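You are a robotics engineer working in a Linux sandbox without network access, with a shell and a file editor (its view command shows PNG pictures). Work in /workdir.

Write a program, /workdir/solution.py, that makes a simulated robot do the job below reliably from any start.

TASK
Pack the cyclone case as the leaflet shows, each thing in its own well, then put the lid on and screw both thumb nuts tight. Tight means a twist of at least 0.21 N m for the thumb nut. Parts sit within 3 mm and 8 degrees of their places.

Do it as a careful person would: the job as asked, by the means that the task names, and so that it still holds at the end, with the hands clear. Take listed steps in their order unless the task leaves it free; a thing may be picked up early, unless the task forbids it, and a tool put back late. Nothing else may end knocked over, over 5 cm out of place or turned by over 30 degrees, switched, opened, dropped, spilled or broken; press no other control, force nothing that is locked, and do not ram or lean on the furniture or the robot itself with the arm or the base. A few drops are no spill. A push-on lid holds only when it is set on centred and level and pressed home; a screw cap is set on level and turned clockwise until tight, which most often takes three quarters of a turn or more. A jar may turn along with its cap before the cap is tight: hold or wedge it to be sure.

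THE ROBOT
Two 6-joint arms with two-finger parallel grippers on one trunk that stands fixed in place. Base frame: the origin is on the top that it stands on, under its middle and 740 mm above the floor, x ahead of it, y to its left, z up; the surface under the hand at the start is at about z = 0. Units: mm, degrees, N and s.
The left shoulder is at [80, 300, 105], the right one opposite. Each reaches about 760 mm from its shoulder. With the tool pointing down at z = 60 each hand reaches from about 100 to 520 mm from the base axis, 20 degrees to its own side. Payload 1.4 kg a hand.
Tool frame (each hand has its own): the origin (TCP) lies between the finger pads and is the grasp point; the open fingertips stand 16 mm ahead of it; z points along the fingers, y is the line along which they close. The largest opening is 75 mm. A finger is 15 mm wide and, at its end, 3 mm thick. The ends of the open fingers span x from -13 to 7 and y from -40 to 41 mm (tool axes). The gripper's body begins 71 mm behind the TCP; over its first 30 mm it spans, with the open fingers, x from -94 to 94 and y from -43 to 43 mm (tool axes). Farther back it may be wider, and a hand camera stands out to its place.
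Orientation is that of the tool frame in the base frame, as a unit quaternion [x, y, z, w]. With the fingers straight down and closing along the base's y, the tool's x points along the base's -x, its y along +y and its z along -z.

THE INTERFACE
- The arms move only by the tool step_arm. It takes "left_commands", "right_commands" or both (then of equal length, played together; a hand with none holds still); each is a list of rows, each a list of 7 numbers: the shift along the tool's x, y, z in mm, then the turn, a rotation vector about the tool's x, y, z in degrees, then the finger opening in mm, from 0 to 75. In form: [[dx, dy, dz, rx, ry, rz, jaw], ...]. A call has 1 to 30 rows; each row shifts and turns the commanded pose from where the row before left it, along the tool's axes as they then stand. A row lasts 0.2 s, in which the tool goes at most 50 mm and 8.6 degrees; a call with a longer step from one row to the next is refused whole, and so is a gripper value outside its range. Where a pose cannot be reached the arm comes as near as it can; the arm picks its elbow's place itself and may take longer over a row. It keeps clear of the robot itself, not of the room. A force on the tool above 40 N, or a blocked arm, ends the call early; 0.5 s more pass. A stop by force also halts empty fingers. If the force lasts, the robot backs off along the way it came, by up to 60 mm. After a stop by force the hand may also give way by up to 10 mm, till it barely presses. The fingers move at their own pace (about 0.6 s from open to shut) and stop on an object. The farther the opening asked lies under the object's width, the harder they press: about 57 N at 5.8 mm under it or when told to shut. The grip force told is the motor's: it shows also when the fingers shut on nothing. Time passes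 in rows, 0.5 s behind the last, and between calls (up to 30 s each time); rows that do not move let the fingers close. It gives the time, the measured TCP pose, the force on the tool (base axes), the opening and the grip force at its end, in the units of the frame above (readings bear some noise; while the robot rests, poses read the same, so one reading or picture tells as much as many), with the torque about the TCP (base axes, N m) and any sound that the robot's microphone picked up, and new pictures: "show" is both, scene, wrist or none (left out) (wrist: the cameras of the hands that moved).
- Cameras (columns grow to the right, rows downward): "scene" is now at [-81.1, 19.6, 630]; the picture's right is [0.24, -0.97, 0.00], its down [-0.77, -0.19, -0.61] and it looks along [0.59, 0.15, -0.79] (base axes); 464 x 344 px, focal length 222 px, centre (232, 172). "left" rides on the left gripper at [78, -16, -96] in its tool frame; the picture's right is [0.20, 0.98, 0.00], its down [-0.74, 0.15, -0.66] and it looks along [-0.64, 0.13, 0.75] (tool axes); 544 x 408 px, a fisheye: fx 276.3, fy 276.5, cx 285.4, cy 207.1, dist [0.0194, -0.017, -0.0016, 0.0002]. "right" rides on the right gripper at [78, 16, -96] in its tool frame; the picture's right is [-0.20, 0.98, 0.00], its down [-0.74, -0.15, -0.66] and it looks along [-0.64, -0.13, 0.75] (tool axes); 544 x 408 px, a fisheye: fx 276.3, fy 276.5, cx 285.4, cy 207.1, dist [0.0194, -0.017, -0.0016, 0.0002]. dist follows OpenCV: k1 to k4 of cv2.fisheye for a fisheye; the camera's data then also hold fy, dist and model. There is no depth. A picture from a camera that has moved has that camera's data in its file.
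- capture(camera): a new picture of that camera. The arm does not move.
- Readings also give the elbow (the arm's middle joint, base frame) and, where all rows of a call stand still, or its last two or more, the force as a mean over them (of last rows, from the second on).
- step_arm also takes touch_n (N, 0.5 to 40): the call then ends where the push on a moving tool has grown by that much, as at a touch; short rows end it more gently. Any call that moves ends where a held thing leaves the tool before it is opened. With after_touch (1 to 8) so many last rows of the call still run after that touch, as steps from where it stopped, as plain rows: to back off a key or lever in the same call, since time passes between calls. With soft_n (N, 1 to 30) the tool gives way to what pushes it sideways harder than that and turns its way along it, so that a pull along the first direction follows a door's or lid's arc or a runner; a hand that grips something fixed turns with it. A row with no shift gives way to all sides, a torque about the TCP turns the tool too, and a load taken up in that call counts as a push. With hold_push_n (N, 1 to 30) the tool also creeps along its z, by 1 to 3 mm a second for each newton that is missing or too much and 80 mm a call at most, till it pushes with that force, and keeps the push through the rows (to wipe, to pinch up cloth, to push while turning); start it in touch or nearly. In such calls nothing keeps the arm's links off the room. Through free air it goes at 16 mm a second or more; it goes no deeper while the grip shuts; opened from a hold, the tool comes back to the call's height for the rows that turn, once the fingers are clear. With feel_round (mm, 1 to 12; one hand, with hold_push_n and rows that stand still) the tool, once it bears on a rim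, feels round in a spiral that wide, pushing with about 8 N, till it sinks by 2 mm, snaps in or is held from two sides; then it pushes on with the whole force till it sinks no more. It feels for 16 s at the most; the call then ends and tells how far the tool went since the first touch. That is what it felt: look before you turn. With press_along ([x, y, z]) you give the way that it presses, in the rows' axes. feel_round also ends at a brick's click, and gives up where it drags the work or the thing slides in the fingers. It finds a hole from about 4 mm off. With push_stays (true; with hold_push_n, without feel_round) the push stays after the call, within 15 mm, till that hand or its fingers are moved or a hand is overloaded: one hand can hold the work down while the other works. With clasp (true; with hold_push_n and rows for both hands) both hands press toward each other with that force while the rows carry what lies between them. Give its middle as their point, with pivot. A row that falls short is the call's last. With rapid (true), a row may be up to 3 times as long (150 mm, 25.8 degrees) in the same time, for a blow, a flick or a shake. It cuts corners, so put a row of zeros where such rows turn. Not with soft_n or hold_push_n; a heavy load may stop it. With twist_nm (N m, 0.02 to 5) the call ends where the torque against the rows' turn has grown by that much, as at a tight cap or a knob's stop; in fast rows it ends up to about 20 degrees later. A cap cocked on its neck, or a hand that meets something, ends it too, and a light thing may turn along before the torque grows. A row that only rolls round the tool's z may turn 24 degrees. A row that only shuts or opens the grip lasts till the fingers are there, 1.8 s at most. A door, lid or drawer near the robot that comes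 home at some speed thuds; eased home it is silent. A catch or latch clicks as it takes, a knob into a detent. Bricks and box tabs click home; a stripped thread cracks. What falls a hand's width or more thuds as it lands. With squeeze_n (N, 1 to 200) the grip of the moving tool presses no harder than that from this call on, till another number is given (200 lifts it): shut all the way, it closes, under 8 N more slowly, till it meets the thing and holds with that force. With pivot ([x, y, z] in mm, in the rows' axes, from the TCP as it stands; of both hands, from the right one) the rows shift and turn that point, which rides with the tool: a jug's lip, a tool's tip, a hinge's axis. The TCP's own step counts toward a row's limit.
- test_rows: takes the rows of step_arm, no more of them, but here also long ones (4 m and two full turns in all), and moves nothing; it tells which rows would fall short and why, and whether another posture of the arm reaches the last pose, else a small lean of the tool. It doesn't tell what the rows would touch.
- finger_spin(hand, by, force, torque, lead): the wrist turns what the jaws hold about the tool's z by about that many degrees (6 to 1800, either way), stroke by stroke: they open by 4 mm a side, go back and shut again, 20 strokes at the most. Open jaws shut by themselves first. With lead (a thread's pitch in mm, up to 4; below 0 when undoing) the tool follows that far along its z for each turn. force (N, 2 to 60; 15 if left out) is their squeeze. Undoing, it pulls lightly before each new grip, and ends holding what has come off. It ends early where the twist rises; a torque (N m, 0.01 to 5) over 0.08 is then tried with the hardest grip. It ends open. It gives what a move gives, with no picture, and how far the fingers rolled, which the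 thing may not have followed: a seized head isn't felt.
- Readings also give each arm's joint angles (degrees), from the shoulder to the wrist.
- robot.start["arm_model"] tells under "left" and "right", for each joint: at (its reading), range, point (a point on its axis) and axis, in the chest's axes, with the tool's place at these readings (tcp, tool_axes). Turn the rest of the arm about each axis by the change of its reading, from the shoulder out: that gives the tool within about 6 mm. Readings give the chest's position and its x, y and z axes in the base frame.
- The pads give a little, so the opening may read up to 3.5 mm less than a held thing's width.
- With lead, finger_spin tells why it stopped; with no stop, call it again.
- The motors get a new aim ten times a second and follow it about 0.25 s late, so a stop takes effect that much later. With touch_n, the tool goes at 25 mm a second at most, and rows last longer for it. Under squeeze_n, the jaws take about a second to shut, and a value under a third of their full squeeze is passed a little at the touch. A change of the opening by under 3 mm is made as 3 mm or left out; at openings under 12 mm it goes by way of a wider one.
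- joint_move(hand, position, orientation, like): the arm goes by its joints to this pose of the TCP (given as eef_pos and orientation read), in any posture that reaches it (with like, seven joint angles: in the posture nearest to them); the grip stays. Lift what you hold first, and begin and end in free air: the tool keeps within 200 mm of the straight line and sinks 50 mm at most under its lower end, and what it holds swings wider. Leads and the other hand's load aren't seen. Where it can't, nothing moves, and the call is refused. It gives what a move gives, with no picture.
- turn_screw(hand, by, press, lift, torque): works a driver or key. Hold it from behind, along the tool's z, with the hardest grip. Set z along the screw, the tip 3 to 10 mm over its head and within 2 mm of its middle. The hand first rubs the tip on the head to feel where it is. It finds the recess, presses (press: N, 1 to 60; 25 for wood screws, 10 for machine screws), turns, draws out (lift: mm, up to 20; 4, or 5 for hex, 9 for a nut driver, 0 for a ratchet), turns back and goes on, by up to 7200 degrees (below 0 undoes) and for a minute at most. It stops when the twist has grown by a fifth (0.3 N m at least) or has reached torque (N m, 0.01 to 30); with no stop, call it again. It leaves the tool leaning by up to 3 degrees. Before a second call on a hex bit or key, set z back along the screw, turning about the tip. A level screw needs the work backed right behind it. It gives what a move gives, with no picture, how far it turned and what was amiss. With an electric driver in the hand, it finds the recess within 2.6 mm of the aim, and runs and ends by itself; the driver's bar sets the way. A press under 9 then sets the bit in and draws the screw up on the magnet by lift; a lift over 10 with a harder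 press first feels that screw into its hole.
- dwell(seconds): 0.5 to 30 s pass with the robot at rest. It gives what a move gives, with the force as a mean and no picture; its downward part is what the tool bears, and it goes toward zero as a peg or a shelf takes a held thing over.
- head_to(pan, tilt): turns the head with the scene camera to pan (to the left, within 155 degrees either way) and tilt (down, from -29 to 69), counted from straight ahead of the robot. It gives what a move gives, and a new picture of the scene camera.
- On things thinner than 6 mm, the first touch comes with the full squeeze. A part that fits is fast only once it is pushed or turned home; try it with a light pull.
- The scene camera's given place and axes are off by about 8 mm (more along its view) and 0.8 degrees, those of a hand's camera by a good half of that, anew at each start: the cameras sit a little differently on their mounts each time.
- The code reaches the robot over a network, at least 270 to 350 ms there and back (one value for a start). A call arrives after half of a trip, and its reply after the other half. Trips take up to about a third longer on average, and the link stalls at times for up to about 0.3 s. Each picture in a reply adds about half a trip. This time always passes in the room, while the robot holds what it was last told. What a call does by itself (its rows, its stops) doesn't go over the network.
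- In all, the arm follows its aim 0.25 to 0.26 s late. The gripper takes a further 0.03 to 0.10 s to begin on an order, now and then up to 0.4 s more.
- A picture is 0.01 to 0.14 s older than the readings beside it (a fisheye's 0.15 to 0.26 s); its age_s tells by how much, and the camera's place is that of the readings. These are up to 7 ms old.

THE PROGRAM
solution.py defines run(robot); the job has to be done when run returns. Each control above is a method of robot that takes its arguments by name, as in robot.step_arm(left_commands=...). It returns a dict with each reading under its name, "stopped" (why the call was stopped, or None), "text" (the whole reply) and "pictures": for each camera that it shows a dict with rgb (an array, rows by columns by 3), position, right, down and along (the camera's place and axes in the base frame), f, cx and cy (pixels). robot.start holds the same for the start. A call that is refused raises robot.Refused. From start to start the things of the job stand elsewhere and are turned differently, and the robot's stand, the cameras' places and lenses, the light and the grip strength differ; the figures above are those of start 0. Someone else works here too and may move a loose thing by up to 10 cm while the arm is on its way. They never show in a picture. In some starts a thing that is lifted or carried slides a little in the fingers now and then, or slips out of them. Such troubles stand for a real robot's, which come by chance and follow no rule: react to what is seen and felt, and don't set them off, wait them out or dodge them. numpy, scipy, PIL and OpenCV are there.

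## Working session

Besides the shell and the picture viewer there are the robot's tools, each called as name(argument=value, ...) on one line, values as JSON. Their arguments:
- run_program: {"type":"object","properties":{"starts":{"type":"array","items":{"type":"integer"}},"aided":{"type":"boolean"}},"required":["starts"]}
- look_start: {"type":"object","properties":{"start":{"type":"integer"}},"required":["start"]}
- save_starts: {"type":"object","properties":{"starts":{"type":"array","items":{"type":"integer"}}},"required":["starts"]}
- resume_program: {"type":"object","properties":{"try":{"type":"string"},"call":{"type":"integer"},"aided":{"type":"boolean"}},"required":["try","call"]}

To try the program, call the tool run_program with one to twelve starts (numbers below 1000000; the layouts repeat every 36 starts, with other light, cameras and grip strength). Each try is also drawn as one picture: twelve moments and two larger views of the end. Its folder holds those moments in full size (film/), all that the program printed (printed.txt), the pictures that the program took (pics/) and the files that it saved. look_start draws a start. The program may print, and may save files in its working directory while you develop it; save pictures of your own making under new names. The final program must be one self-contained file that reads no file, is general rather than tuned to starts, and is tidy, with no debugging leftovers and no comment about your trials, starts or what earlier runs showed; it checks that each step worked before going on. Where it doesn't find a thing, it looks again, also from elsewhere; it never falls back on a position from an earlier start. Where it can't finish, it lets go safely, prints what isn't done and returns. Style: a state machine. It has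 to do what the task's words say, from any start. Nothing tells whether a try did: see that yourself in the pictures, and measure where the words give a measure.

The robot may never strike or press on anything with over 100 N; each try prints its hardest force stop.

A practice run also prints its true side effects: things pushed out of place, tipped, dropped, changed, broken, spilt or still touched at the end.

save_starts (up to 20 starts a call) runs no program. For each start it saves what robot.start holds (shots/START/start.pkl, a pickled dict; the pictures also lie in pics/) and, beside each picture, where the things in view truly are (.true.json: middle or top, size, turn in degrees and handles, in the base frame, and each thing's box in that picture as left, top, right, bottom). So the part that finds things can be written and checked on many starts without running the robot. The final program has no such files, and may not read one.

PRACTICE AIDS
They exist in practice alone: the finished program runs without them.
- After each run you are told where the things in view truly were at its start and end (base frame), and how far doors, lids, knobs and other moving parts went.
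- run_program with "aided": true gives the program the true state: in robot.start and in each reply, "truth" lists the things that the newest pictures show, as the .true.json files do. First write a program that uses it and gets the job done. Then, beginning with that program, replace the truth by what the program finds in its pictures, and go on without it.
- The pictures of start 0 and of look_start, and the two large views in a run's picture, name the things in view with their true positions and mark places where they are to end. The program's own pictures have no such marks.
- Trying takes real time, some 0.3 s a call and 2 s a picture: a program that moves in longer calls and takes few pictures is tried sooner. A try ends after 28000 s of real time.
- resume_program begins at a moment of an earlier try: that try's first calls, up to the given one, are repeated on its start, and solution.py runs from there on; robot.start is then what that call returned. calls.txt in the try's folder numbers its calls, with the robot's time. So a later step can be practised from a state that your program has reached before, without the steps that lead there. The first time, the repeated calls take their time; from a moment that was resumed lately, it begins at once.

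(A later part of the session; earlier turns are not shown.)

```bash
cd /workdir; cat src/d_move.py
```

```text
# ---------------------------------------------------------------- room to move

FAR = 30.0
DETOUR = np.array([12, 14, 14, 25, 20, 30])


def cloud(shape, count):
    """Corners and surface samples of a shape."""
    corners = np.vstack([s.points[::1 + len(s.points) // 20] for s in shape.solids if s.bulky])
    return np.vstack([corners, shape.skin(count)[0]])


CLOUDS = {kind: cloud(shape, 60 + int(shape.radius)) for kind, shape in SHAPES.items()}
CLOUDS["lid"] = np.vstack([CLOUDS["lid"], *(np.linspace(a, b, 20) for a, b in SHAPES["lid"].solids[0].ends if a[2] + b[2] < 1)])
FINGER_CLOUDS = [cloud(Shape(*finger.solids[:2], block((-56, 8), (0, 12 * side), (-54, -30), None)), 220)
                 for finger, side in zip(FINGERS, (-1, 1))]
FINGER_TIPS = FINGERS[0].solids[0].points
HAND_CLOUD = {hand: np.vstack([cloud(GRIPPER, 220), cloud(STALK[hand], 110)]) for hand in HANDS}
LINK_CLOUDS = [cloud(Shape(block(pm(48), pm(50), (20, UPPER + 48), None)), 40), cloud(FOREARM, 90), cloud(WRIST_BLOCK, 60)]


def finger_clouds(tools, opening):
    return np.concatenate([apply(tools @ shift(y=side * opening / 2), c) for c, side in zip(FINGER_CLOUDS, (-1, 1))], -2)


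class Room:
    """How clear one arm, and what it holds, stays of everything else."""

    def __init__(self, world, hand, without=(), extra=(), parked=True):
        self.hand, self.floor, tool, other = hand, world.floor, world.tool[hand], HANDS[hand == "left"]
        self.parts = [(LEAFLET_BULK if b.kind == "leaflet" else SHAPES[b.kind], b.pose())
                      for b in world.present() if b not in without and b.parent is not tool]
        self.parts += [(POLE, EYE), (FOOT, shift(*BASE[other][:2])), *extra]
        self.foot = [(FOOT, shift(*BASE[hand][:2]))]
        q = PARK[other] if parked else world.joints[other].angles()
        self.other_arm, self.other_read = world.arm_parts(other, q), world.arm_parts(other, q - world.joints[other].error())
        self.error, self.balks = world.joints[hand].error(), world.balks[hand]
        self.loads = [apply(inv(tool.pose()) @ b.pose(), CLOUDS[b.kind]) for b in world.present() if b.parent is tool]

    @staticmethod
    def gaps(points, parts):
        """For each row of points, the least distance to the parts, FAR at most."""
        flat = points.reshape(-1, 3)
        x, y, z = np.float32(flat.T)
        gap = np.full(len(flat), FAR)
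        for shape, pose in parts:
            corners = apply(pose, shape.box)
            low, high = corners.min(0) - FAR, corners.max(0) + FAR
            i = np.flatnonzero((z < high[2]) & (x > low[0]) & (x < high[0]) & (y > low[1]) & (y < high[1]))
            if len(i):
                gap[i] = np.minimum(gap[i], shape.distance(apply(inv(pose), flat[i])))
        return gap.reshape(points.shape[:-1]).min(-1)

    def around(self, points):
        return np.minimum(self.gaps(points, self.parts + self.foot), points[..., 2].min(-1) + 2 - self.floor)

    def fingers(self, tools, opening):
        return self.around(finger_clouds(tools, opening))

    def clouds(self, q, opening):
        """The upper arm's frame, and points on the fingers, the hand and the arm."""
        *frames, tools = links(self.hand, q)
        return (frames[0], finger_clouds(tools, opening), apply(tools, HAND_CLOUD[self.hand]),
                np.concatenate([apply(f, c) for f, c in zip(frames, LINK_CLOUDS)], -2))

    def selves(self, upper, hand, arm, other_arm):
        """Gaps from the hand to its own upper arm, and from hand and arm to the other arm."""
        return self.gaps(apply(inv(upper), hand), [(UPPER_ARM, EYE)]), self.gaps(np.concatenate([hand, arm], -2), other_arm)

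    def leave(self, q, opening):
        """How far the arm stays from where the robot refuses to go, which it judges by its readings."""
        upper, *hand, arm = self.clouds(q - self.error, opening)
        hand = np.concatenate(hand, -2)
        own, other = self.selves(upper, hand, arm, self.other_read)
        bases = self.gaps(hand, [(KEEP_OUT, shift(*base[:2])) for base in BASE.values()])
        return np.min([own + 7, other, bases, *(norm(q - balk) for balk in self.balks)], 0)

    def rest(self, q, opening):
        """Clearance of all but the fingers from the things, and of all from the robot; links far from the fingertips need more."""
        upper, fingers, hand, arm = self.clouds(q, opening)
        own, other = self.selves(upper, np.concatenate([fingers, hand], -2), arm, self.other_arm)
        return np.min([self.around(hand) - 2, self.gaps(arm, self.parts) - 8, own + 10, other - 2, self.leave(q, opening)], 0)

    def clearance(self, q, opening):
        tools = forward(self.hand, q)
        return np.min([self.rest(q, opening), self.fingers(tools, opening), *(self.around(apply(tools, load)) for load in self.loads)], 0)

    def route(self, start, goal, opening, leeway=6.0):
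        """Joint angles along a way through the air that lacks so many mm of the wanted clearance at most, or None."""
        ends = self.clearance(np.array([start, goal]), opening)
        tucked = [np.array([[q[0], shoulder, elbow, 80, 0, q[5]] for q in (start, goal)])
                  for shoulder, elbow in ((20, -35), (0, -15), (-20, 5), (-10, -35), (-35, -5), (-45, 15), (-35, -40))]
        lifted = [np.array([start, goal]) - (0, shoulder, elbow, 0, 0, 0) for shoulder, elbow in ((6, 3), (14, 4), (24, -6), (24, 10))]
        ways = [[start, goal]] + [[start, *via[pick], goal] for via in lifted + tucked for pick in ([0], [1], [0, 1])]
        ways += [[start, up[0], *via, up[1], goal] for up in lifted[1:3] for via in tucked]
        ways.sort(key=lambda w: norm(np.diff(w, axis=0)).sum())
        ways += [[start, *(lifted[1] + RANDOM.normal(0, DETOUR, (2, 6))), goal] for _ in range(150)]
        best, vias, least = None, lifted[1], np.inf
        for way in ways + [None] * 300:
            way = way or [start, *(vias + RANDOM.normal(0, DETOUR * RANDOM.uniform(0.1, 0.6), vias.shape)), goal]
            if len(way) > 2 and slack(np.array(way[1:-1])).min() < 1:
                continue
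            path = resample(self.hand, np.array(way), 22, 8)
            spots = place(forward(self.hand, path))
            wanted = np.minimum(18, np.minimum(*(end + 0.15 * norm(spots - spots[k]) for end, k in zip(ends - 1, (0, -1)))))
            gap = self.clearance(path, opening)
            lack = np.maximum(wanted - gap, 0)
            if not lack.any():
                return path
            cost = lack.max() + np.sum(lack + 1) / 10
            if cost < least:
                vias, least = np.array(way[1:-1]) if len(way) > 2 else np.linspace(start, goal, 4)[1:3], cost
                best = path if lack.max() < leeway and gap.min() > min(*ends, 6) - 1 else best
        return best


def resample(hand, way, step, swing):
    """Joint angles along straight joint moves, at most so many mm and degrees of the tool apart."""
    dense = np.vstack([np.linspace(a, b, 8, endpoint=False) for a, b in zip(way, way[1:])] + [way[-1]])
    tools = forward(hand, dense)
    moves = untwist(inv(tools[:-1]) @ tools[1:])
    run = np.r_[0, np.cumsum(np.maximum(norm(moves[:, 3:]) / step, norm(moves[:, :3]) / swing) + 1e-9)]
    at = np.linspace(0, run[-1], int(np.ceil(run[-1])) + 1)
    return np.stack([np.interp(at, run, joint) for joint in dense.T], -1)


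def line(start, goal, count=8):
    """Poses along a straight move."""
    share = np.linspace(0, 1, count + 1)[:, None]
    return start @ twist(share * untwist(inv(start) @ goal))


def viewpoints(room, target, distance, now, shun=(), slant=0):
    """Joint angles from which the hand's camera sees a point at about some slant from above, the best first."""
    bearing, tilt, roll = (a.ravel() for a in np.meshgrid(np.arange(0, 360, 20), np.arange(8, 70, 10), np.arange(0, 360, 20)))
    sight = shift(*target) @ turn(2, bearing) @ turn(1, 180 - tilt) @ shift(z=-distance)
    q = inverse(room.hand, sight @ turn(2, roll) @ turn(0, -14) @ inv(MOUNT[room.hand]))
    cost = abs(tilt - slant) + 0.04 * norm(q - now) + slant * (1 + (sight @ turn(2, roll))[:, 2, 1]) / 6
    for eye in shun:
        cost += np.maximum(0, 35 - between(place(sight) - target, eye - target)) * 2
    i = np.flatnonzero(slack(q) > 4)
    i = i[np.argsort(cost[i])][:150]
    return q[i[room.clearance(q[i], 75) > 18]] if len(i) else q[i]


# ---------------------------------------------------------------- moving
# A joint trails its command by an offset, by its play in the way it last went, and by the load.

PLAY = np.array([0.2, 0.65, 0.55, 0.38, 0.42, 0.38])
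STIFFNESS = np.radians(np.radians([80e3, 80e3, 80e3, 10e3, 10e3, 10e3]))
SCATTER = np.array([0.15, 0.15, 0.15, 0.8, 0.8, 0.8])
CREEP = 0.25
STILL = np.zeros((1, 6))


class Arm:
    """Drives one arm to true poses, and learns how it trails its commands."""

    def __init__(self, robot, world, hand):
        self.robot, self.world, self.hand = robot, world, hand
        self.joints, self.tool = world.joints[hand], world.tool[hand]
        self.reply, self.jaw = robot.start, 75.0
        self.lag = Filter()
        self.offset, self.play, self.load = (self.lag.new_slot() for _ in range(3))
        self.lag.x[self.play] = PLAY
        self.lag.blur(self.play, PLAY / 4)
        self.command = Frame(self.lag, None, tool_of(self.reply, hand), SCATTER / 3)

    def pose(self):
        return self.tool.pose()

    def angles(self):
        return self.joints.angles()

    def reading(self, name):
        return np.array(self.reply[f"{self.hand}_{name}"])

    def take(self, reply):
        """Notes a reply, and tells whether its call ran to the end; if not, the robot has changed the commanded pose."""
        self.reply, text = reply, reply["text"] + str(reply["stopped"])
        self.world.read(reply)
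        if not reply["stopped"] and "out of reach" not in text:
            return True
        pose, q = tool_of(reply, self.hand), self.joints.read
        if "joint 4 at its end" in text:
            pose = forward(self.hand, np.r_[q[:3], np.sign(q[3]) * HIGH[3], q[4:]])
        self.command.put(None, pose, pose, SCATTER * (1 if "commanded pose is now the measured one" in text else 8))
        return False

    def rows(self, rows, **options):
        """Plays rows of turns and shifts; tells whether they ran to their end."""
        for row in rows:
            self.command.offset = self.command.offset @ twist(row)
        rows = [[*map(float, row[3:]), *map(float, row[:3]), float(self.jaw)] for row in rows]
        return self.take(self.robot.step_arm(**{self.hand + "_commands": rows}, **options))

    def weigh(self, sigma):
        """Forgets the load; it may now be about so many newtons."""
        self.lag.fade(self.load, 0.0, np.r_[np.zeros(5), sigma])

    def trailing(self, q, way):
        """How the joints' lags depend on the unknowns of the lag filter."""
        pose, slope = slopes(self.hand, q)
        load = np.zeros((6, 6))
        load[:, 5] = pose[2, :3] @ slope[3:] / STIFFNESS
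        return np.hstack([np.eye(6), np.diag(way), load, np.zeros((6, 6))])

    def aimed(self):
        """The joint angles of the commanded pose."""
        q = np.nan_to_num(inverse(self.hand, self.command.pose()))
        return q if norm(q - self.joints.read) < 25 else self.joints.read

    def drive(self, aims, **options):
        """Commands the joints through some angles; tells whether they ran to their end."""
        margin = np.sqrt(self.lag.cov[self.command.slot, self.command.slot][0, 0])
        aims = [self.aimed(), *np.clip(aims, LOW + margin, HIGH - margin)]
        aims = np.vstack([resample(self.hand, np.array(pair), 44, 7.6)[1:] for pair in zip(aims, aims[1:])])
        poses = np.concatenate([self.command.pose()[None], forward(self.hand, aims)])
        rows = untwist(inv(poses[:-1]) @ poses[1:])
        ran = all(self.rows(part, **options) for part in np.array_split(rows, (len(rows) + 29) // 30))
        if "would meet" in self.reply["text"]:
            ahead = aims[min(norm(aims - self.joints.read).argmin() + 1, len(aims) - 1)]
            self.world.balks[self.hand].append(self.angles() + 5 * unit(ahead - self.joints.read))
        return ran

    def follow(self, path, step=40.0, swing=6.5, free=True, **options):
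        """Goes through true joint angles; tells whether it got to their end.  Free is without contact."""
        before = mark = self.joints.read
        aims = []
        for q in resample(self.hand, path, step, swing)[1:] - self.joints.error():
            mark = np.clip(mark, q - CREEP, q + CREEP)
            way = (q - mark) / CREEP
            aims.append(q + self.trailing(q, way) @ self.lag.x)
        if not self.drive(aims, **options):
            return False
        self.lag.fade(self.offset, np.exp(-norm(self.joints.read - before) / 150), PLAY / 2)
        if free:
            self.learn(way)
        return True

    def learn(self, way):
        lag = self.trailing(self.joints.read, way)
        pose, slope = slopes(self.hand, self.joints.read + lag @ self.lag.x)
        rows = slope @ lag - np.linalg.solve(adjoint(pose), self.command.screws())
        noise = np.hstack([np.diag(SCATTER), slope * PLAY * (0.9 - 0.6 * abs(way))])
        self.lag.measure(rows, untwist(inv(pose) @ self.command.pose()), noise)

    def steer(self, goals, tip, spin):
        """Joint angles that bring a frame on the tool as near as they can to one pose after another."""
        tip = inv(self.joints.pose()) @ self.pose() @ tip
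        (low, high), weight = self.joints.limits(), np.array([1.0, 1.0, spin, 2.0, 2.0, 1.0])
        path = [self.angles()]
        for goal in goals:
            q = path[-1]
            for _ in range(3):
                pose, slope = slopes(self.hand, q, tip)
                system = np.vstack([slope * weight[:, None], 0.3 * np.eye(6)])
                miss = np.r_[untwist(inv(pose) @ goal) * weight, np.zeros(6)]
                q = q + lsq_linear(system, miss, (low + 0.7 - q, high - 0.7 - q), "bvls").x
            path.append(q)

    def straight(self, *goals, tip=EYE, spin=1.0, step=20.0, **options):
        """Moves a frame on the tool along straight lines through poses."""
        starts = (self.pose() @ tip, *goals)
        poses = np.concatenate([line(a, b, 1 + int(norm(place(b) - place(a)) / 12))[1:] for a, b in zip(starts, goals)])
        return self.follow(self.steer(poses, tip, spin), step, **options)

    def plunge(self, high, low, tolerance, tip=EYE, spin=1.0):
        """Moves a frame on the tool to one pose and straight on to another; tells whether it wasn't stopped.

        Each joint comes to the first pose the way that it goes on, so its play is taken up and its lag is measured.
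        """
        top, bottom = self.steer([high, low], tip, spin)[1:] - self.joints.error()
        way = np.sign(bottom - top)
        lag, run_up = self.trailing(top, way) @ self.lag.x, (bottom - top) / 2 + way * (2.6 * PLAY + 0.2)
        aside = slopes(self.hand, top, tip)[1] * np.array([0.1, 0.1, 0.7 * spin, 1, 1, 0.1])[:, None]
        lags = []
        while len(lags) < 3 and self.drive(top + lag - np.outer([1, 1, 0.5, 0.25, 0.1, 0], run_up)):
            lags.append(self.aimed() - self.joints.read)
            lag = np.mean(lags, 0)
            if norm(aside @ (top - self.joints.read)) < tolerance:
                break
        if not self.reply["stopped"]:
            self.drive(top + lag + np.outer([0.08, 0.25, 0.5, 0.75, 0.92, 1], bottom - top))
        return not self.reply["stopped"]

    def miss(self, goal, tip=EYE):
        """Turn and shift, in base axes, from a frame on the tool to a goal."""
        pose = self.pose() @ tip
        return (untwist(inv(pose) @ goal).reshape(2, 3) @ pose[:3, :3].T).ravel()

    def set_jaw(self, opening, **options):
        self.jaw = opening
        self.rows(STILL, **options)

    def look(self, kinds=(), fallen=()):
        self.rows(STILL, show="wrist")
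        return self.world.observe(self.hand, self.reply["pictures"][self.hand], kinds, fallen)
```

```bash
cd /workdir; sed -n 1,290p src/e_job.py
```

```text
# ---------------------------------------------------------------- the job

THINGS = [kind for kind in KINDS if kind not in ("case", "leaflet")]
TABLE_SPOTS = np.stack(np.meshgrid(np.arange(-480, 461, 40), np.arange(-220, 221, 40), 25), -1).reshape(-1, 3)
MAX_STATES, MAX_SETBACKS, MAX_ROUNDS, MAX_LOOKS = 900, 14, 3, 60
MAX_TURN = 4500
# Torques as the motors read them, with about 0.1 N m of their own friction.
SNUG, TIGHT, VERY_TIGHT = 0.3, 0.38, 0.48


class Setback(Exception):
    """A move didn't come off."""


class Job:
    """The state machine: each state is a method that returns the next one, or None at the end."""

    def __init__(self, robot):
        self.robot, self.world = robot, World(robot.start)
        self.arms = {hand: Arm(robot, self.world, hand) for hand in HANDS}
        self.arm, self.plan, self.station = self.arms["left"], None, None
        self.packed, self.turned, self.inspected = {}, Counter(), False
        self.setbacks, self.eyes = Counter(), []
        self.unseen, self.round, self.watcher = np.ones(len(TABLE_SPOTS), bool), 0, None
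        self.state = self.find_case

    def run(self):
        for _ in range(MAX_STATES):
            self.step()
            if not self.state:
                return
        self.finish()

    def step(self):
        try:
            self.state = self.state()
        except (Setback, self.robot.Refused) as setback:
            print(f"{self.state.__name__}: {setback}")
            self.setbacks[self.plan and self.plan.body] += 1
            self.state = self.recover

    # ---- what is known

    def held(self):
        return next((b for b in self.world.bodies if b.status == "held"), None)

    def missing(self):
        """The kinds of which too few have been seen twice."""
        return [kind for kind in ["case", *THINGS]
                if sum(b.sightings > 1 for b in self.world.present(kind)) < KINDS[kind].count]

    def seated(self, body, seat):
        """Whether a body sits in a seat."""
        if body.kind != seat.kind or body.status != "loose":
            return False
        pose, period = inv(seat_pose(self.world, seat)) @ body.pose(), KINDS[body.kind].period
        off = apply(pose, body.shape.middle[None])[0] - body.shape.middle
        return (norm(off[:2]) < 4 and -12 < off[2] < 5 and between(pose[:3, 2], Z) < 10
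                and (not period or abs(wrap(heading(pose[:3, 0]), period)) < 10))

    def take_stock(self):
        """Notes what sits in which seat, and forgets surplus things that were hardly seen."""
        world = self.world
        for seat in SEATS:
            body = next((b for b in world.present() if self.seated(b, seat)), None)
            if body and seat not in self.packed and seat.kind != "nut":
                world.pack(body, shift(seat.x, seat.y, seat.z))
                self.packed[seat] = body
        for kind in THINGS:
            ranked = sorted(world.present(kind), key=lambda b: (b.status == "loose", -b.sightings))
            for body in ranked[KINDS[kind].count:] if kind not in self.missing() else ():
                if body.sightings < 3 or body.sightings < ranked[KINDS[kind].count - 1].sightings / 2:
                    body.status = "lost"

    def open_seats(self):
        """The empty seats of the first step that isn't done."""
        return next(filter(None, ([seat for seat in step if seat not in self.packed] for step in STEPS)), [])

    # ---- moves

    def use(self, hand):
        """Parks the other arm."""
        other, self.watcher = self.arms[HANDS[hand == "left"]], None
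        if norm(other.angles() - PARK[other.hand]) > 20:
            self.travel(other, PARK[other.hand])
        self.arm = self.arms[hand]
        return self.arm

    def travel(self, arm, q):
        """Takes an arm through the air to joint angles."""
        path = Room(self.world, arm.hand, parked=False).route(arm.angles(), q, arm.reading("width"), 13)
        if path is None:
            raise Setback("no clear way")
        if not arm.follow(path):
            raise Setback(arm.reply["stopped"] or "out of reach")

    def move(self, *goals, **options):
        """Moves the hand along straight lines through poses; a move that falls short is tried once more."""
        if not self.arm.straight(*goals, **options) and (self.arm.reply["stopped"] or not self.arm.straight(goals[-1], **options)):
            raise Setback(self.arm.reply["stopped"] or "out of reach")

    def plunge(self, *way, **options):
        if not self.arm.plunge(*way, **options):
            raise Setback(self.arm.reply["stopped"])

    def withdraw(self):
        """Lifts the hand from its station to the standoff."""
        start = self.arm.pose()
        self.move(shift(z=self.station.rise) @ start, shift(*self.station.lift) @ start, step=25)

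    def look(self, kinds=()):
        """Takes a picture with the working hand, and looks in it for what is missing."""
        missing = self.missing()
        lost = [b.kind for b in self.world.bodies if b.status == "lost" and (b.sightings > 1 or b.strayed)]
        view = self.arm.look(list(dict.fromkeys([*kinds, *missing])), [k for k in missing if k in lost or self.round])
        self.mark_seen(view)
        if self.watcher:
            self.watcher.look()
        return view

    def mark_seen(self, view):
        spots = apply(self.world.case.pose(), TABLE_SPOTS)
        eye, local = place(view.camera), apply(inv(view.camera), spots)
        pixels, depth = view.lens.pixels(local), front(self.world.render(self.arm.hand)[2])[0]
        self.unseen &= ~(view.lens.inside(pixels, 45) & (norm(local) < np.minimum(370, depth[view.lens.index(pixels)[1]] + 25))
                         & (between(eye - spots, Z) < 55))

    def go_look(self, target, hands=HANDS, distances=(260, 330, 400), shun=()):
        """Brings a hand's camera over a point; tells whether one could get there."""
        for hand in sorted(hands, key=lambda h: norm(BASE[h] - target) - 80 * (h == self.arm.hand)):
            room = Room(self.world, hand)
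            for distance in distances:
                for q in viewpoints(room, target, distance, self.arms[hand].angles(), shun)[:40:13]:
                    arm = self.use(hand)
                    path = Room(self.world, hand, parked=False).route(arm.angles(), q, 75)
                    if path is not None:
                        arm.jaw = 75
                        if not arm.follow(path):
                            raise Setback(arm.reply["stopped"] or "out of reach")
                        return True
        return False

    def look_again(self, body):
        """Looks at a thing from another side."""
        if self.go_look(body.middle(), shun=[place(self.world.camera[self.arm.hand].pose())]):
            self.look(THINGS)

    # ---- states: finding things

    def find_case(self):
        world, pictures = self.world, self.robot.start["pictures"]
        for hand in HANDS:
            world.observe(hand, pictures[hand])
        picture = pictures["scene"]
        for pan, tilt in ((0, 55), (25, 50), (-25, 50), (10, 40), (55, 45), (-55, 45), (10, 60)):
            view = world.observe("scene", picture, ["case"])
            if world.present("case"):
                world.find_leaflet("scene", view)
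                return self.calibrate
            picture = self.robot.head_to(pan=pan, tilt=tilt)["pictures"]["scene"]
        return None

    def calibrate(self):
        """Each hand's camera looks at the case, which tells the errors of its arm."""
        for hand, side in zip(HANDS, (-1, 1)):
            eyes = []
            for x, y, distance in ((0, 0, 330), (70 * side, -70, 260)):
                if self.go_look(apply(self.world.case.pose(), np.array([[x, y, 20.0]]))[0], [hand], distance + np.arange(0, 200, 50), eyes):
                    view = self.look() if eyes else self.arm.look()
                    eyes.append(place(view.camera))
        return self.survey

    def survey(self):
        """Looks at doubtful things and unseen parts of the table till nothing is missing."""
        world = self.world
        self.take_stock()
        missing = self.missing()
        if not missing:
            world.floor, self.eyes, self.round = 0.0, [], 0
            return self.choose
        if self.round >= MAX_ROUNDS or len(self.eyes) >= MAX_LOOKS:
            return self.finish
        spots = apply(world.case.pose(), TABLE_SPOTS)
        doubtful = [b for b in world.present(*missing) if b.sightings < 2]
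        if doubtful:
            target = min((b.middle() for b in doubtful), key=lambda p: norm(p - place(self.arm.pose())))
        elif self.unseen.any():
            hints = [b.middle() for b in world.bodies if b.status == "lost" and b.kind in missing and b.sightings > 1]
            near = np.min([norm(spots - hint) for hint in hints], 0) / 60 if hints else norm(spots - place(self.arm.pose())) / 500
            crowd = (norm(spots[:, None] - spots[self.unseen]) < 130).sum(1)
            target = spots[np.argmax(self.unseen * crowd * np.exp(-near))]
        else:
            self.unseen[:], self.round = True, self.round + 1
            return self.survey
        self.unseen &= norm(spots - target) > 50
        if self.go_look(target, shun=[eye for eye in self.eyes if norm((eye - target)[:2]) < 250]):
            self.eyes.append(place(self.look().camera))
        for body in doubtful:
            if body.sightings < 2 and norm(body.middle() - target) < 30:
                body.status = "lost"
        return self.survey

    def choose(self):
        """Plans the next move of the leaflet's first step that isn't done."""
        self.take_stock()
        if self.missing():
            self.unseen[:] = True
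            return self.survey
        seats = self.open_seats()
        if not self.inspected and (not seats or seats[0] not in WELLS):
            return self.inspect
        if not seats:
            return self.finish
        bodies = [b for b in self.world.present(*(seat.kind for seat in seats))
                  if b.status == "loose" and self.setbacks[b] < MAX_SETBACKS]
        started = [(b, seat) for b in bodies for seat in seats if self.seated(b, seat)]
        self.plan = plan_screwing(self.world, *started[0]) if started else plan_step(self.world, bodies, seats, self.setbacks)
        if self.plan:
            return self.approach
        for body in bodies:
            self.setbacks[body] += 2
            self.look_again(body)
        return self.choose if bodies else self.finish

    def inspect(self):
        """Looks into the case from two sides, and takes back what doesn't show in its well."""
        world, evidence = self.world, np.zeros((len(self.packed), 2))
        for x in pm(60):
            if self.go_look(apply(world.case.pose(), np.array([[x, 0, 50.0]]))[0]):
                view = self.look()
                depth = front(world.render(self.arm.hand)[2])[0]
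                empty = depth, np.full(len(depth), PAINT["foam"])
                evidence += [view.match(body.shape, body.pose(), empty, 3) for body in self.packed.values()]
        gone = [seat for seat, (gain, area) in zip(self.packed, evidence) if gain < -0.3 * area - 100 and world.present("case")]
        for seat in gone:
            world.unpack(self.packed.pop(seat))
        self.inspected = not gone
        return self.choose

    # ---- states: picking

    def sight(self, planned, closely):
        """Looks at the thing to pick; gives the tool's pose for its grip, or None if things lie otherwise than planned."""
        body, station = self.plan.body, self.station
        self.look()
        pose = body.pose() @ inv(planned) @ station.pose
        moved, tool, others = untwist(inv(station.pose) @ pose), pose @ station.hold, Room(self.world, station.hand, [body])
        if (body.status != "loose" or self.missing() or norm(moved[3:]) > 8 or norm(moved[:3]) > 8
                or min(others.fingers(tool, station.opening), others.rest(inverse(station.hand, tool)[None], station.opening)[0]) < 0.3):
            return None
        in_view = body.fit is not None and body.fit.marks > 20
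        unclear = not body.fit.fair if in_view else closely
        if unclear and self.setbacks[body] < (2 if in_view else 1):
            raise Setback(f"the {body.kind} doesn't show clearly")
        return tool

    def approach(self):
        """Goes to the standoff over a thing, and then lower, as long as the pictures show it where it was."""
        body, station = self.plan.body, self.plan.pick
        self.station, planned, arm = station, body.pose(), self.use(station.hand)
        standoff, above = shift(*station.lift) @ station.pose @ station.hold, shift(z=min(station.rise, 30))
        arm.jaw = station.opening
        self.travel(arm, leaning(self.world, arm.hand, standoff)[0])
        tool = self.sight(planned, False)
        if tool is None:
            return self.choose
        self.move(above @ tool)
        tool = self.sight(planned, True)
        if tool is None:
            self.move(standoff)
            return self.choose
        self.plunge(above @ tool, tool, 1.5)
        for tolerance in (3.5, 3, 3, 4):
            if norm(arm.miss(tool)[3:]) > tolerance:
                self.move(tool, step=2)
        if norm(arm.miss(tool)[3:]) > 5:
            raise Setback(f"the hand didn't get to the {body.kind}")
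        pose = tool @ inv(station.hold)
        if between(pose[:3, :3].T, body.pose()[:3, :3].T)[2 * body.round:].max() > 10:
            body.lay(pose, ASKEW / 2)
        return self.screw if self.plan.stroke else self.grip

    def shut(self, squeeze=None):
        """Shuts the fingers on the thing, and checks by their opening that they have it."""
        arm, kind = self.arm, self.plan.body.kind
        arm.set_jaw(0, squeeze_n=squeeze or KINDS[kind].squeeze)
        self.gripped = arm.reading("width")
        if abs(self.gripped + 1.5 - self.station.width) > 5:
            arm.set_jaw(self.station.opening)
```

```bash
cd /workdir; sed -n 290,549p src/e_job.py
```

```text
            arm.set_jaw(self.station.opening)
            raise Setback(f"the fingers shut to {self.gripped} mm on the {kind}")

    def grip(self):
        arm, body = self.arm, self.plan.body
        self.shut()
        self.world.grasp(arm.hand, body)
        arm.weigh(4.0 if body.kind == "lid" else 1.5)
        return self.lift

    def check_grip(self):
        if self.arm.reading("width") < self.gripped - 5:
            raise Setback(f"the {self.plan.body.kind} has slipped out")

    def lift(self):
        self.withdraw()
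        self.check_grip()
        self.look()
        return self.carry

    # ---- states: putting

    def carry(self):
        """Takes the held thing to the standoff over its seat or, where its grip doesn't suit that, over the table."""
        arm, plan, world = self.arm, self.plan, self.world
        body, hold = plan.body, inv(plan.body.pose()) @ arm.pose()
        holds = Holds(hold[None], np.array([self.gripped + 1.5]), np.zeros(1))
        goals = [(plan.seat, seat_pose(world, plan.seat))] if plan.seat and world.present("case") else []
        goals += [(None, plan.goal)] * (plan.goal is not None)
        spare = [pose for spot in free_spots(world, body) for pose in table_poses(body, spot, True)]
        goals += [(None, pose) for pose in sorted(spare, key=lambda pose: pose[2, 2] < 0.9)]
        for seat, goal in goals:
            self.station = stations(world, arm.hand, body, goal, holds, seat)[0]
            if self.station:
                self.setbacks[body] += bool(plan.seat and not seat)
                self.plan = plan._replace(seat=seat, goal=None if seat else goal)
                self.spin = inv(goal) @ self.station.pose
                self.travel(arm, leaning(world, arm.hand, shift(*self.station.lift) @ self.station.pose @ hold)[0])
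                self.check_grip()
                self.look()
                if (norm(untwist(inv(hold) @ inv(body.pose()) @ arm.pose())[:3]) > 6
                        or seat and not (world.present("case") and norm(place(seat_pose(world, seat) - goal)) < 12)):
                    return self.carry
                return self.set_down if not seat else self.watch if seat.kind == "lid" else self.fit
        raise Setback(f"no place for the {body.kind}")

    def watch(self):
        """The lid hides the case from its own hand's camera, so the other hand comes to look from the side."""
        other, middle = self.arms[HANDS[self.arm.hand == "left"]], place(self.world.case.pose())
        target = middle + 90 * unit((BASE[other.hand] - middle) * (1, 1, 0))
        room = Room(self.world, other.hand, parked=False)
        for distance in (280, 340, 400):
            for q in viewpoints(room, target, distance, other.angles(), slant=60)[:40:13]:
                if room.route(other.angles(), q, 75) is not None:
                    other.jaw = 75
                    self.travel(other, q)
                    self.watcher = other
                    self.look()
                    return self.fit
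        return self.fit

    def deepest(self):
        """The height of the held thing's foot to which it is taken, so that the fingers stay out of the wells."""
        return max(self.plan.seat.z + 1, FOAM + 3 - apply(self.station.hold, FINGER_TIPS)[:, 2].min())

    def aim(self, height):
        """The pose of the held thing over its goal, with its foot at a height."""
        seat = self.plan.seat
        return (seat_pose(self.world, seat._replace(z=height)) if seat else shift(z=height) @ self.plan.goal) @ self.spin

    def load(self):
        """The options that make a move steer the held thing."""
        return {"tip": inv(self.arm.pose()) @ self.plan.body.pose(), "spin": 0.1 if self.plan.body.round else 1.0}

    def lower(self, height, **options):
        self.move(self.aim(height), **self.load(), **options)
        self.check_grip()

    def stir(self, height):
        """Rubs the held thing round its seat, turning it a little to and fro."""
        goal = self.aim(height)
        ring = [goal @ shift(2.5 * np.cos(a), 2.5 * np.sin(a)) @ turn(2, 1.2 * np.sin(1.5 * a)) for a in np.arange(12) * np.pi / 3]
        self.move(*ring, goal, step=2.5, free=False, **self.load())
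        self.check_grip()

    def foot(self):
        """Where the held thing's foot is, from the middle of its seat on the table's level."""
        return place(inv(seat_pose(self.world, self.plan.seat._replace(z=0))) @ self.plan.body.pose())

    def fit(self):
        """Lines the thing up over its seat and lowers it; while it doesn't sink in, the aim goes round in a spiral.

        A thing that meets the rim skids as the joints give, so the next aim lies a little against that way.
        """
        body, seat = self.plan.body, self.plan.seat
        low = seat.mouth - 12 if seat.kind == "nut" else max(seat.mouth - 12, self.deepest())
        lead = EYE
        for attempt in range(9):
            self.lower(seat.mouth + 9)
            self.look()
            spread = np.sqrt(max(attempt - 1, 0))
            aside = turn(2, 137.5 * attempt) @ shift(0.55 * spread) @ turn(2, 0.25 * spread * (-1) ** attempt - 137.5 * attempt)
            top, bottom = (lead @ self.aim(height) @ aside for height in (seat.mouth + 5, low))
            self.plunge(top, bottom, 0.6, **self.load())
            self.check_grip()
            if self.foot()[2] < np.clip(low + 3.7, seat.mouth - 4, seat.mouth - 2):
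                return self.release if seat.kind == "nut" else self.sink
            lead = shift(*0.2 * (place(bottom) - place(body.pose()))[:2])
            if self.foot()[2] > seat.mouth - 2.5:
                self.world.touch(body, self.world.case, seat.mouth)
        raise Setback(f"the {body.kind} doesn't go into its seat")

    def sink(self):
        """Takes the thing down in its seat; the lid has to get past the foam's edge."""
        lid, low = self.plan.seat.kind == "lid", self.deepest()
        self.lower(low - 3 * lid, free=False, step=10)
        for depth in (1, 5, 9, None):
            if lid:
                self.look()
            if self.foot()[2] < low + (1.2 if lid else 4 if depth else 9):
                return self.release
            if depth:
                self.stir(low - depth)
        raise Setback(f"the {self.plan.body.kind} doesn't go down")

    def set_down(self):
        self.lower(12)
        self.lower(-2.5, free=False, step=4)
        return self.release

    def release(self):
        """Lets go, lifts the hand and looks at how the thing has come to rest."""
        arm, body, seat = self.arm, self.plan.body, self.plan.seat
        arm.set_jaw(self.station.opening)
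        if seat:
            pose = seat_pose(self.world, seat) @ self.spin
            body.lay(pose, ASKEW)
            body.put(self.world.case, pose @ shift(z=12), pose, SEATED)
        else:
            body.lay(shift(*(body.middle() - apply(self.station.pose, body.shape.middle[None])[0])[:2]) @ self.station.pose)
        self.world.state.blur(self.world.case.slot, NUDGE)
        arm.weigh(0)
        self.withdraw()
        self.look()
        if seat and not self.seated(body, seat):
            raise Setback(f"the {body.kind} doesn't sit in its seat")
        return self.choose

    # ---- states: screwing

    def wound(self):
        """The clockwise angle of the hand about the stud, from its station."""
        middle = np.mean(self.plan.stroke)
        pose = inv(self.station.pose) @ self.arm.pose() @ inv(self.station.hold)
        return middle + wrap(-heading(pose[:3, 0]) - middle)

    def arc(self, angle, depth=0.0):
        """Poses that turn the hand about the stud to an angle, some mm below its station."""
        start, station = self.wound(), self.station
        offset = (place(seat_pose(self.world, self.plan.seat)) - place(station.pose)) * (1, 1, 0) - depth * Z
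        return shift(*offset) @ station.pose @ turn(2, -np.linspace(start, angle, 2 + int(abs(angle - start) / 12))[1:]) @ station.hold

    def screw(self):
        """Turns the nut on by one stroke, till it is snug."""
        arm, body, (first, last) = self.arm, self.plan.body, self.plan.stroke
        self.turned[body] += last - first
        if self.turned[body] > MAX_TURN:
            self.turned[body] = MAX_TURN / 2
            raise Setback("the nut doesn't get tight")
        self.move(*self.arc(first))
        self.shut()
        arm.straight(*self.arc(last, 3), free=False, twist_nm=SNUG)
        stopped, torque = arm.reply["stopped"], arm.reading("moment")[2]
        arm.set_jaw(self.station.opening)
        if stopped and "torque grew" not in stopped:
            raise Setback(stopped)
        return self.tighten if stopped or torque > 0.8 * SNUG else self.screw

    def tighten(self):
        """Turns on in small steps with the hardest grip, till the resting hand reads more than the twist asked."""
        arm, body, seat, world = self.arm, self.plan.body, self.plan.seat, self.world
        self.move(*self.arc(self.plan.stroke[0]))
        self.shut(200)
        torques = []
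        while len(torques) < 15 and min(torques[-2:], default=0) < VERY_TIGHT:
            stud = inv(arm.pose()) @ seat_pose(world, seat)
            arm.rows(np.vstack([untwist(stud @ turn(2, -1.5) @ inv(stud)), STILL, STILL]))
            torques.append(arm.reading("moment")[2])
        arm.set_jaw(self.station.opening)
        if np.mean(torques[-3:]) < TIGHT:
            return self.screw
        self.move(*self.arc(0))
        home = shift(seat.x, seat.y, TRAY + LID)
        body.put(world.case, world.case.pose() @ home, world.case.pose() @ home, SEATED)
        self.withdraw()
        self.look()
        if not self.seated(body, seat._replace(z=TRAY + LID - 1)):
            raise Setback("the nut isn't down on the lid")
        world.pack(body, home)
        self.packed[seat] = body
        return self.choose

    # ---- states: troubles and the end

    def recover(self):
        """After a setback: lifts the hand, and puts down what it holds or looks for what it has lost."""
        arm, body = self.arm, self.held()
        if sum(self.setbacks.values()) > 5 * MAX_SETBACKS or body and self.setbacks[body] > MAX_SETBACKS + 2:
            return self.finish
        if self.station:
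            self.world.failures[self.station.hand].append(inverse(self.station.hand, self.station.pose @ self.station.hold))
        arm.rows(STILL)
        if body and arm.reading("width") < self.gripped - 5:
            body.lay(body.pose())
            body.status, body = "lost", None
            arm.weigh(0)
        low = body.shape.lowest(body.pose()) if body else place(arm.pose())[2] - 25
        if low < 85:
            arm.straight(shift(z=95 - low) @ arm.pose())
        if not body:
            arm.set_jaw(75)
            self.look()
            body = self.plan and self.plan.body
            if body and body.status == "loose" and not (body.fit and body.fit.good):
                self.look_again(body)
            return self.choose
        self.look()
        if self.setbacks[body] > 1:
            self.plan = self.plan._replace(seat=None, goal=None)
        return self.carry

    def let_go(self, body):
        """Lowers a held thing onto what lies under it, and opens the hand only there."""
        arm, room = self.arm, Room(self.world, self.arm.hand)
        start, drops = arm.pose(), shift(z=-np.arange(0, 600, 3))
        gaps = np.minimum(room.around(apply(drops @ body.pose(), CLOUDS[body.kind])), room.fingers(drops @ start, self.gripped))
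        rest = drops[np.argmax(gaps < 2)] @ start
        arm.straight(rest, free=False)
        if arm.miss(rest)[5] < -15:
            print(f"The {body.kind} can't be put down and stays in the hand.")
            return
        arm.set_jaw(min(self.gripped + 14, 75))
        body.lay(body.pose(), ASKEW)
        arm.straight(start)

    def finish(self):
        """Puts down what is held, takes the hands clear, and tells what isn't done."""
        if self.held():
            self.let_go(self.held())
        for arm in self.arms.values():
            try:
                self.travel(arm, PARK[arm.hand])
            except Setback as setback:
                print(f"The {arm.hand} arm stays where it is: {setback}")
        undone = [seat.kind for seat in SEATS if seat not in self.packed]
        print("Not done: " + ", ".join(undone) if undone else "The case is packed and closed.")


def run(robot):
    Job(robot).run()
```

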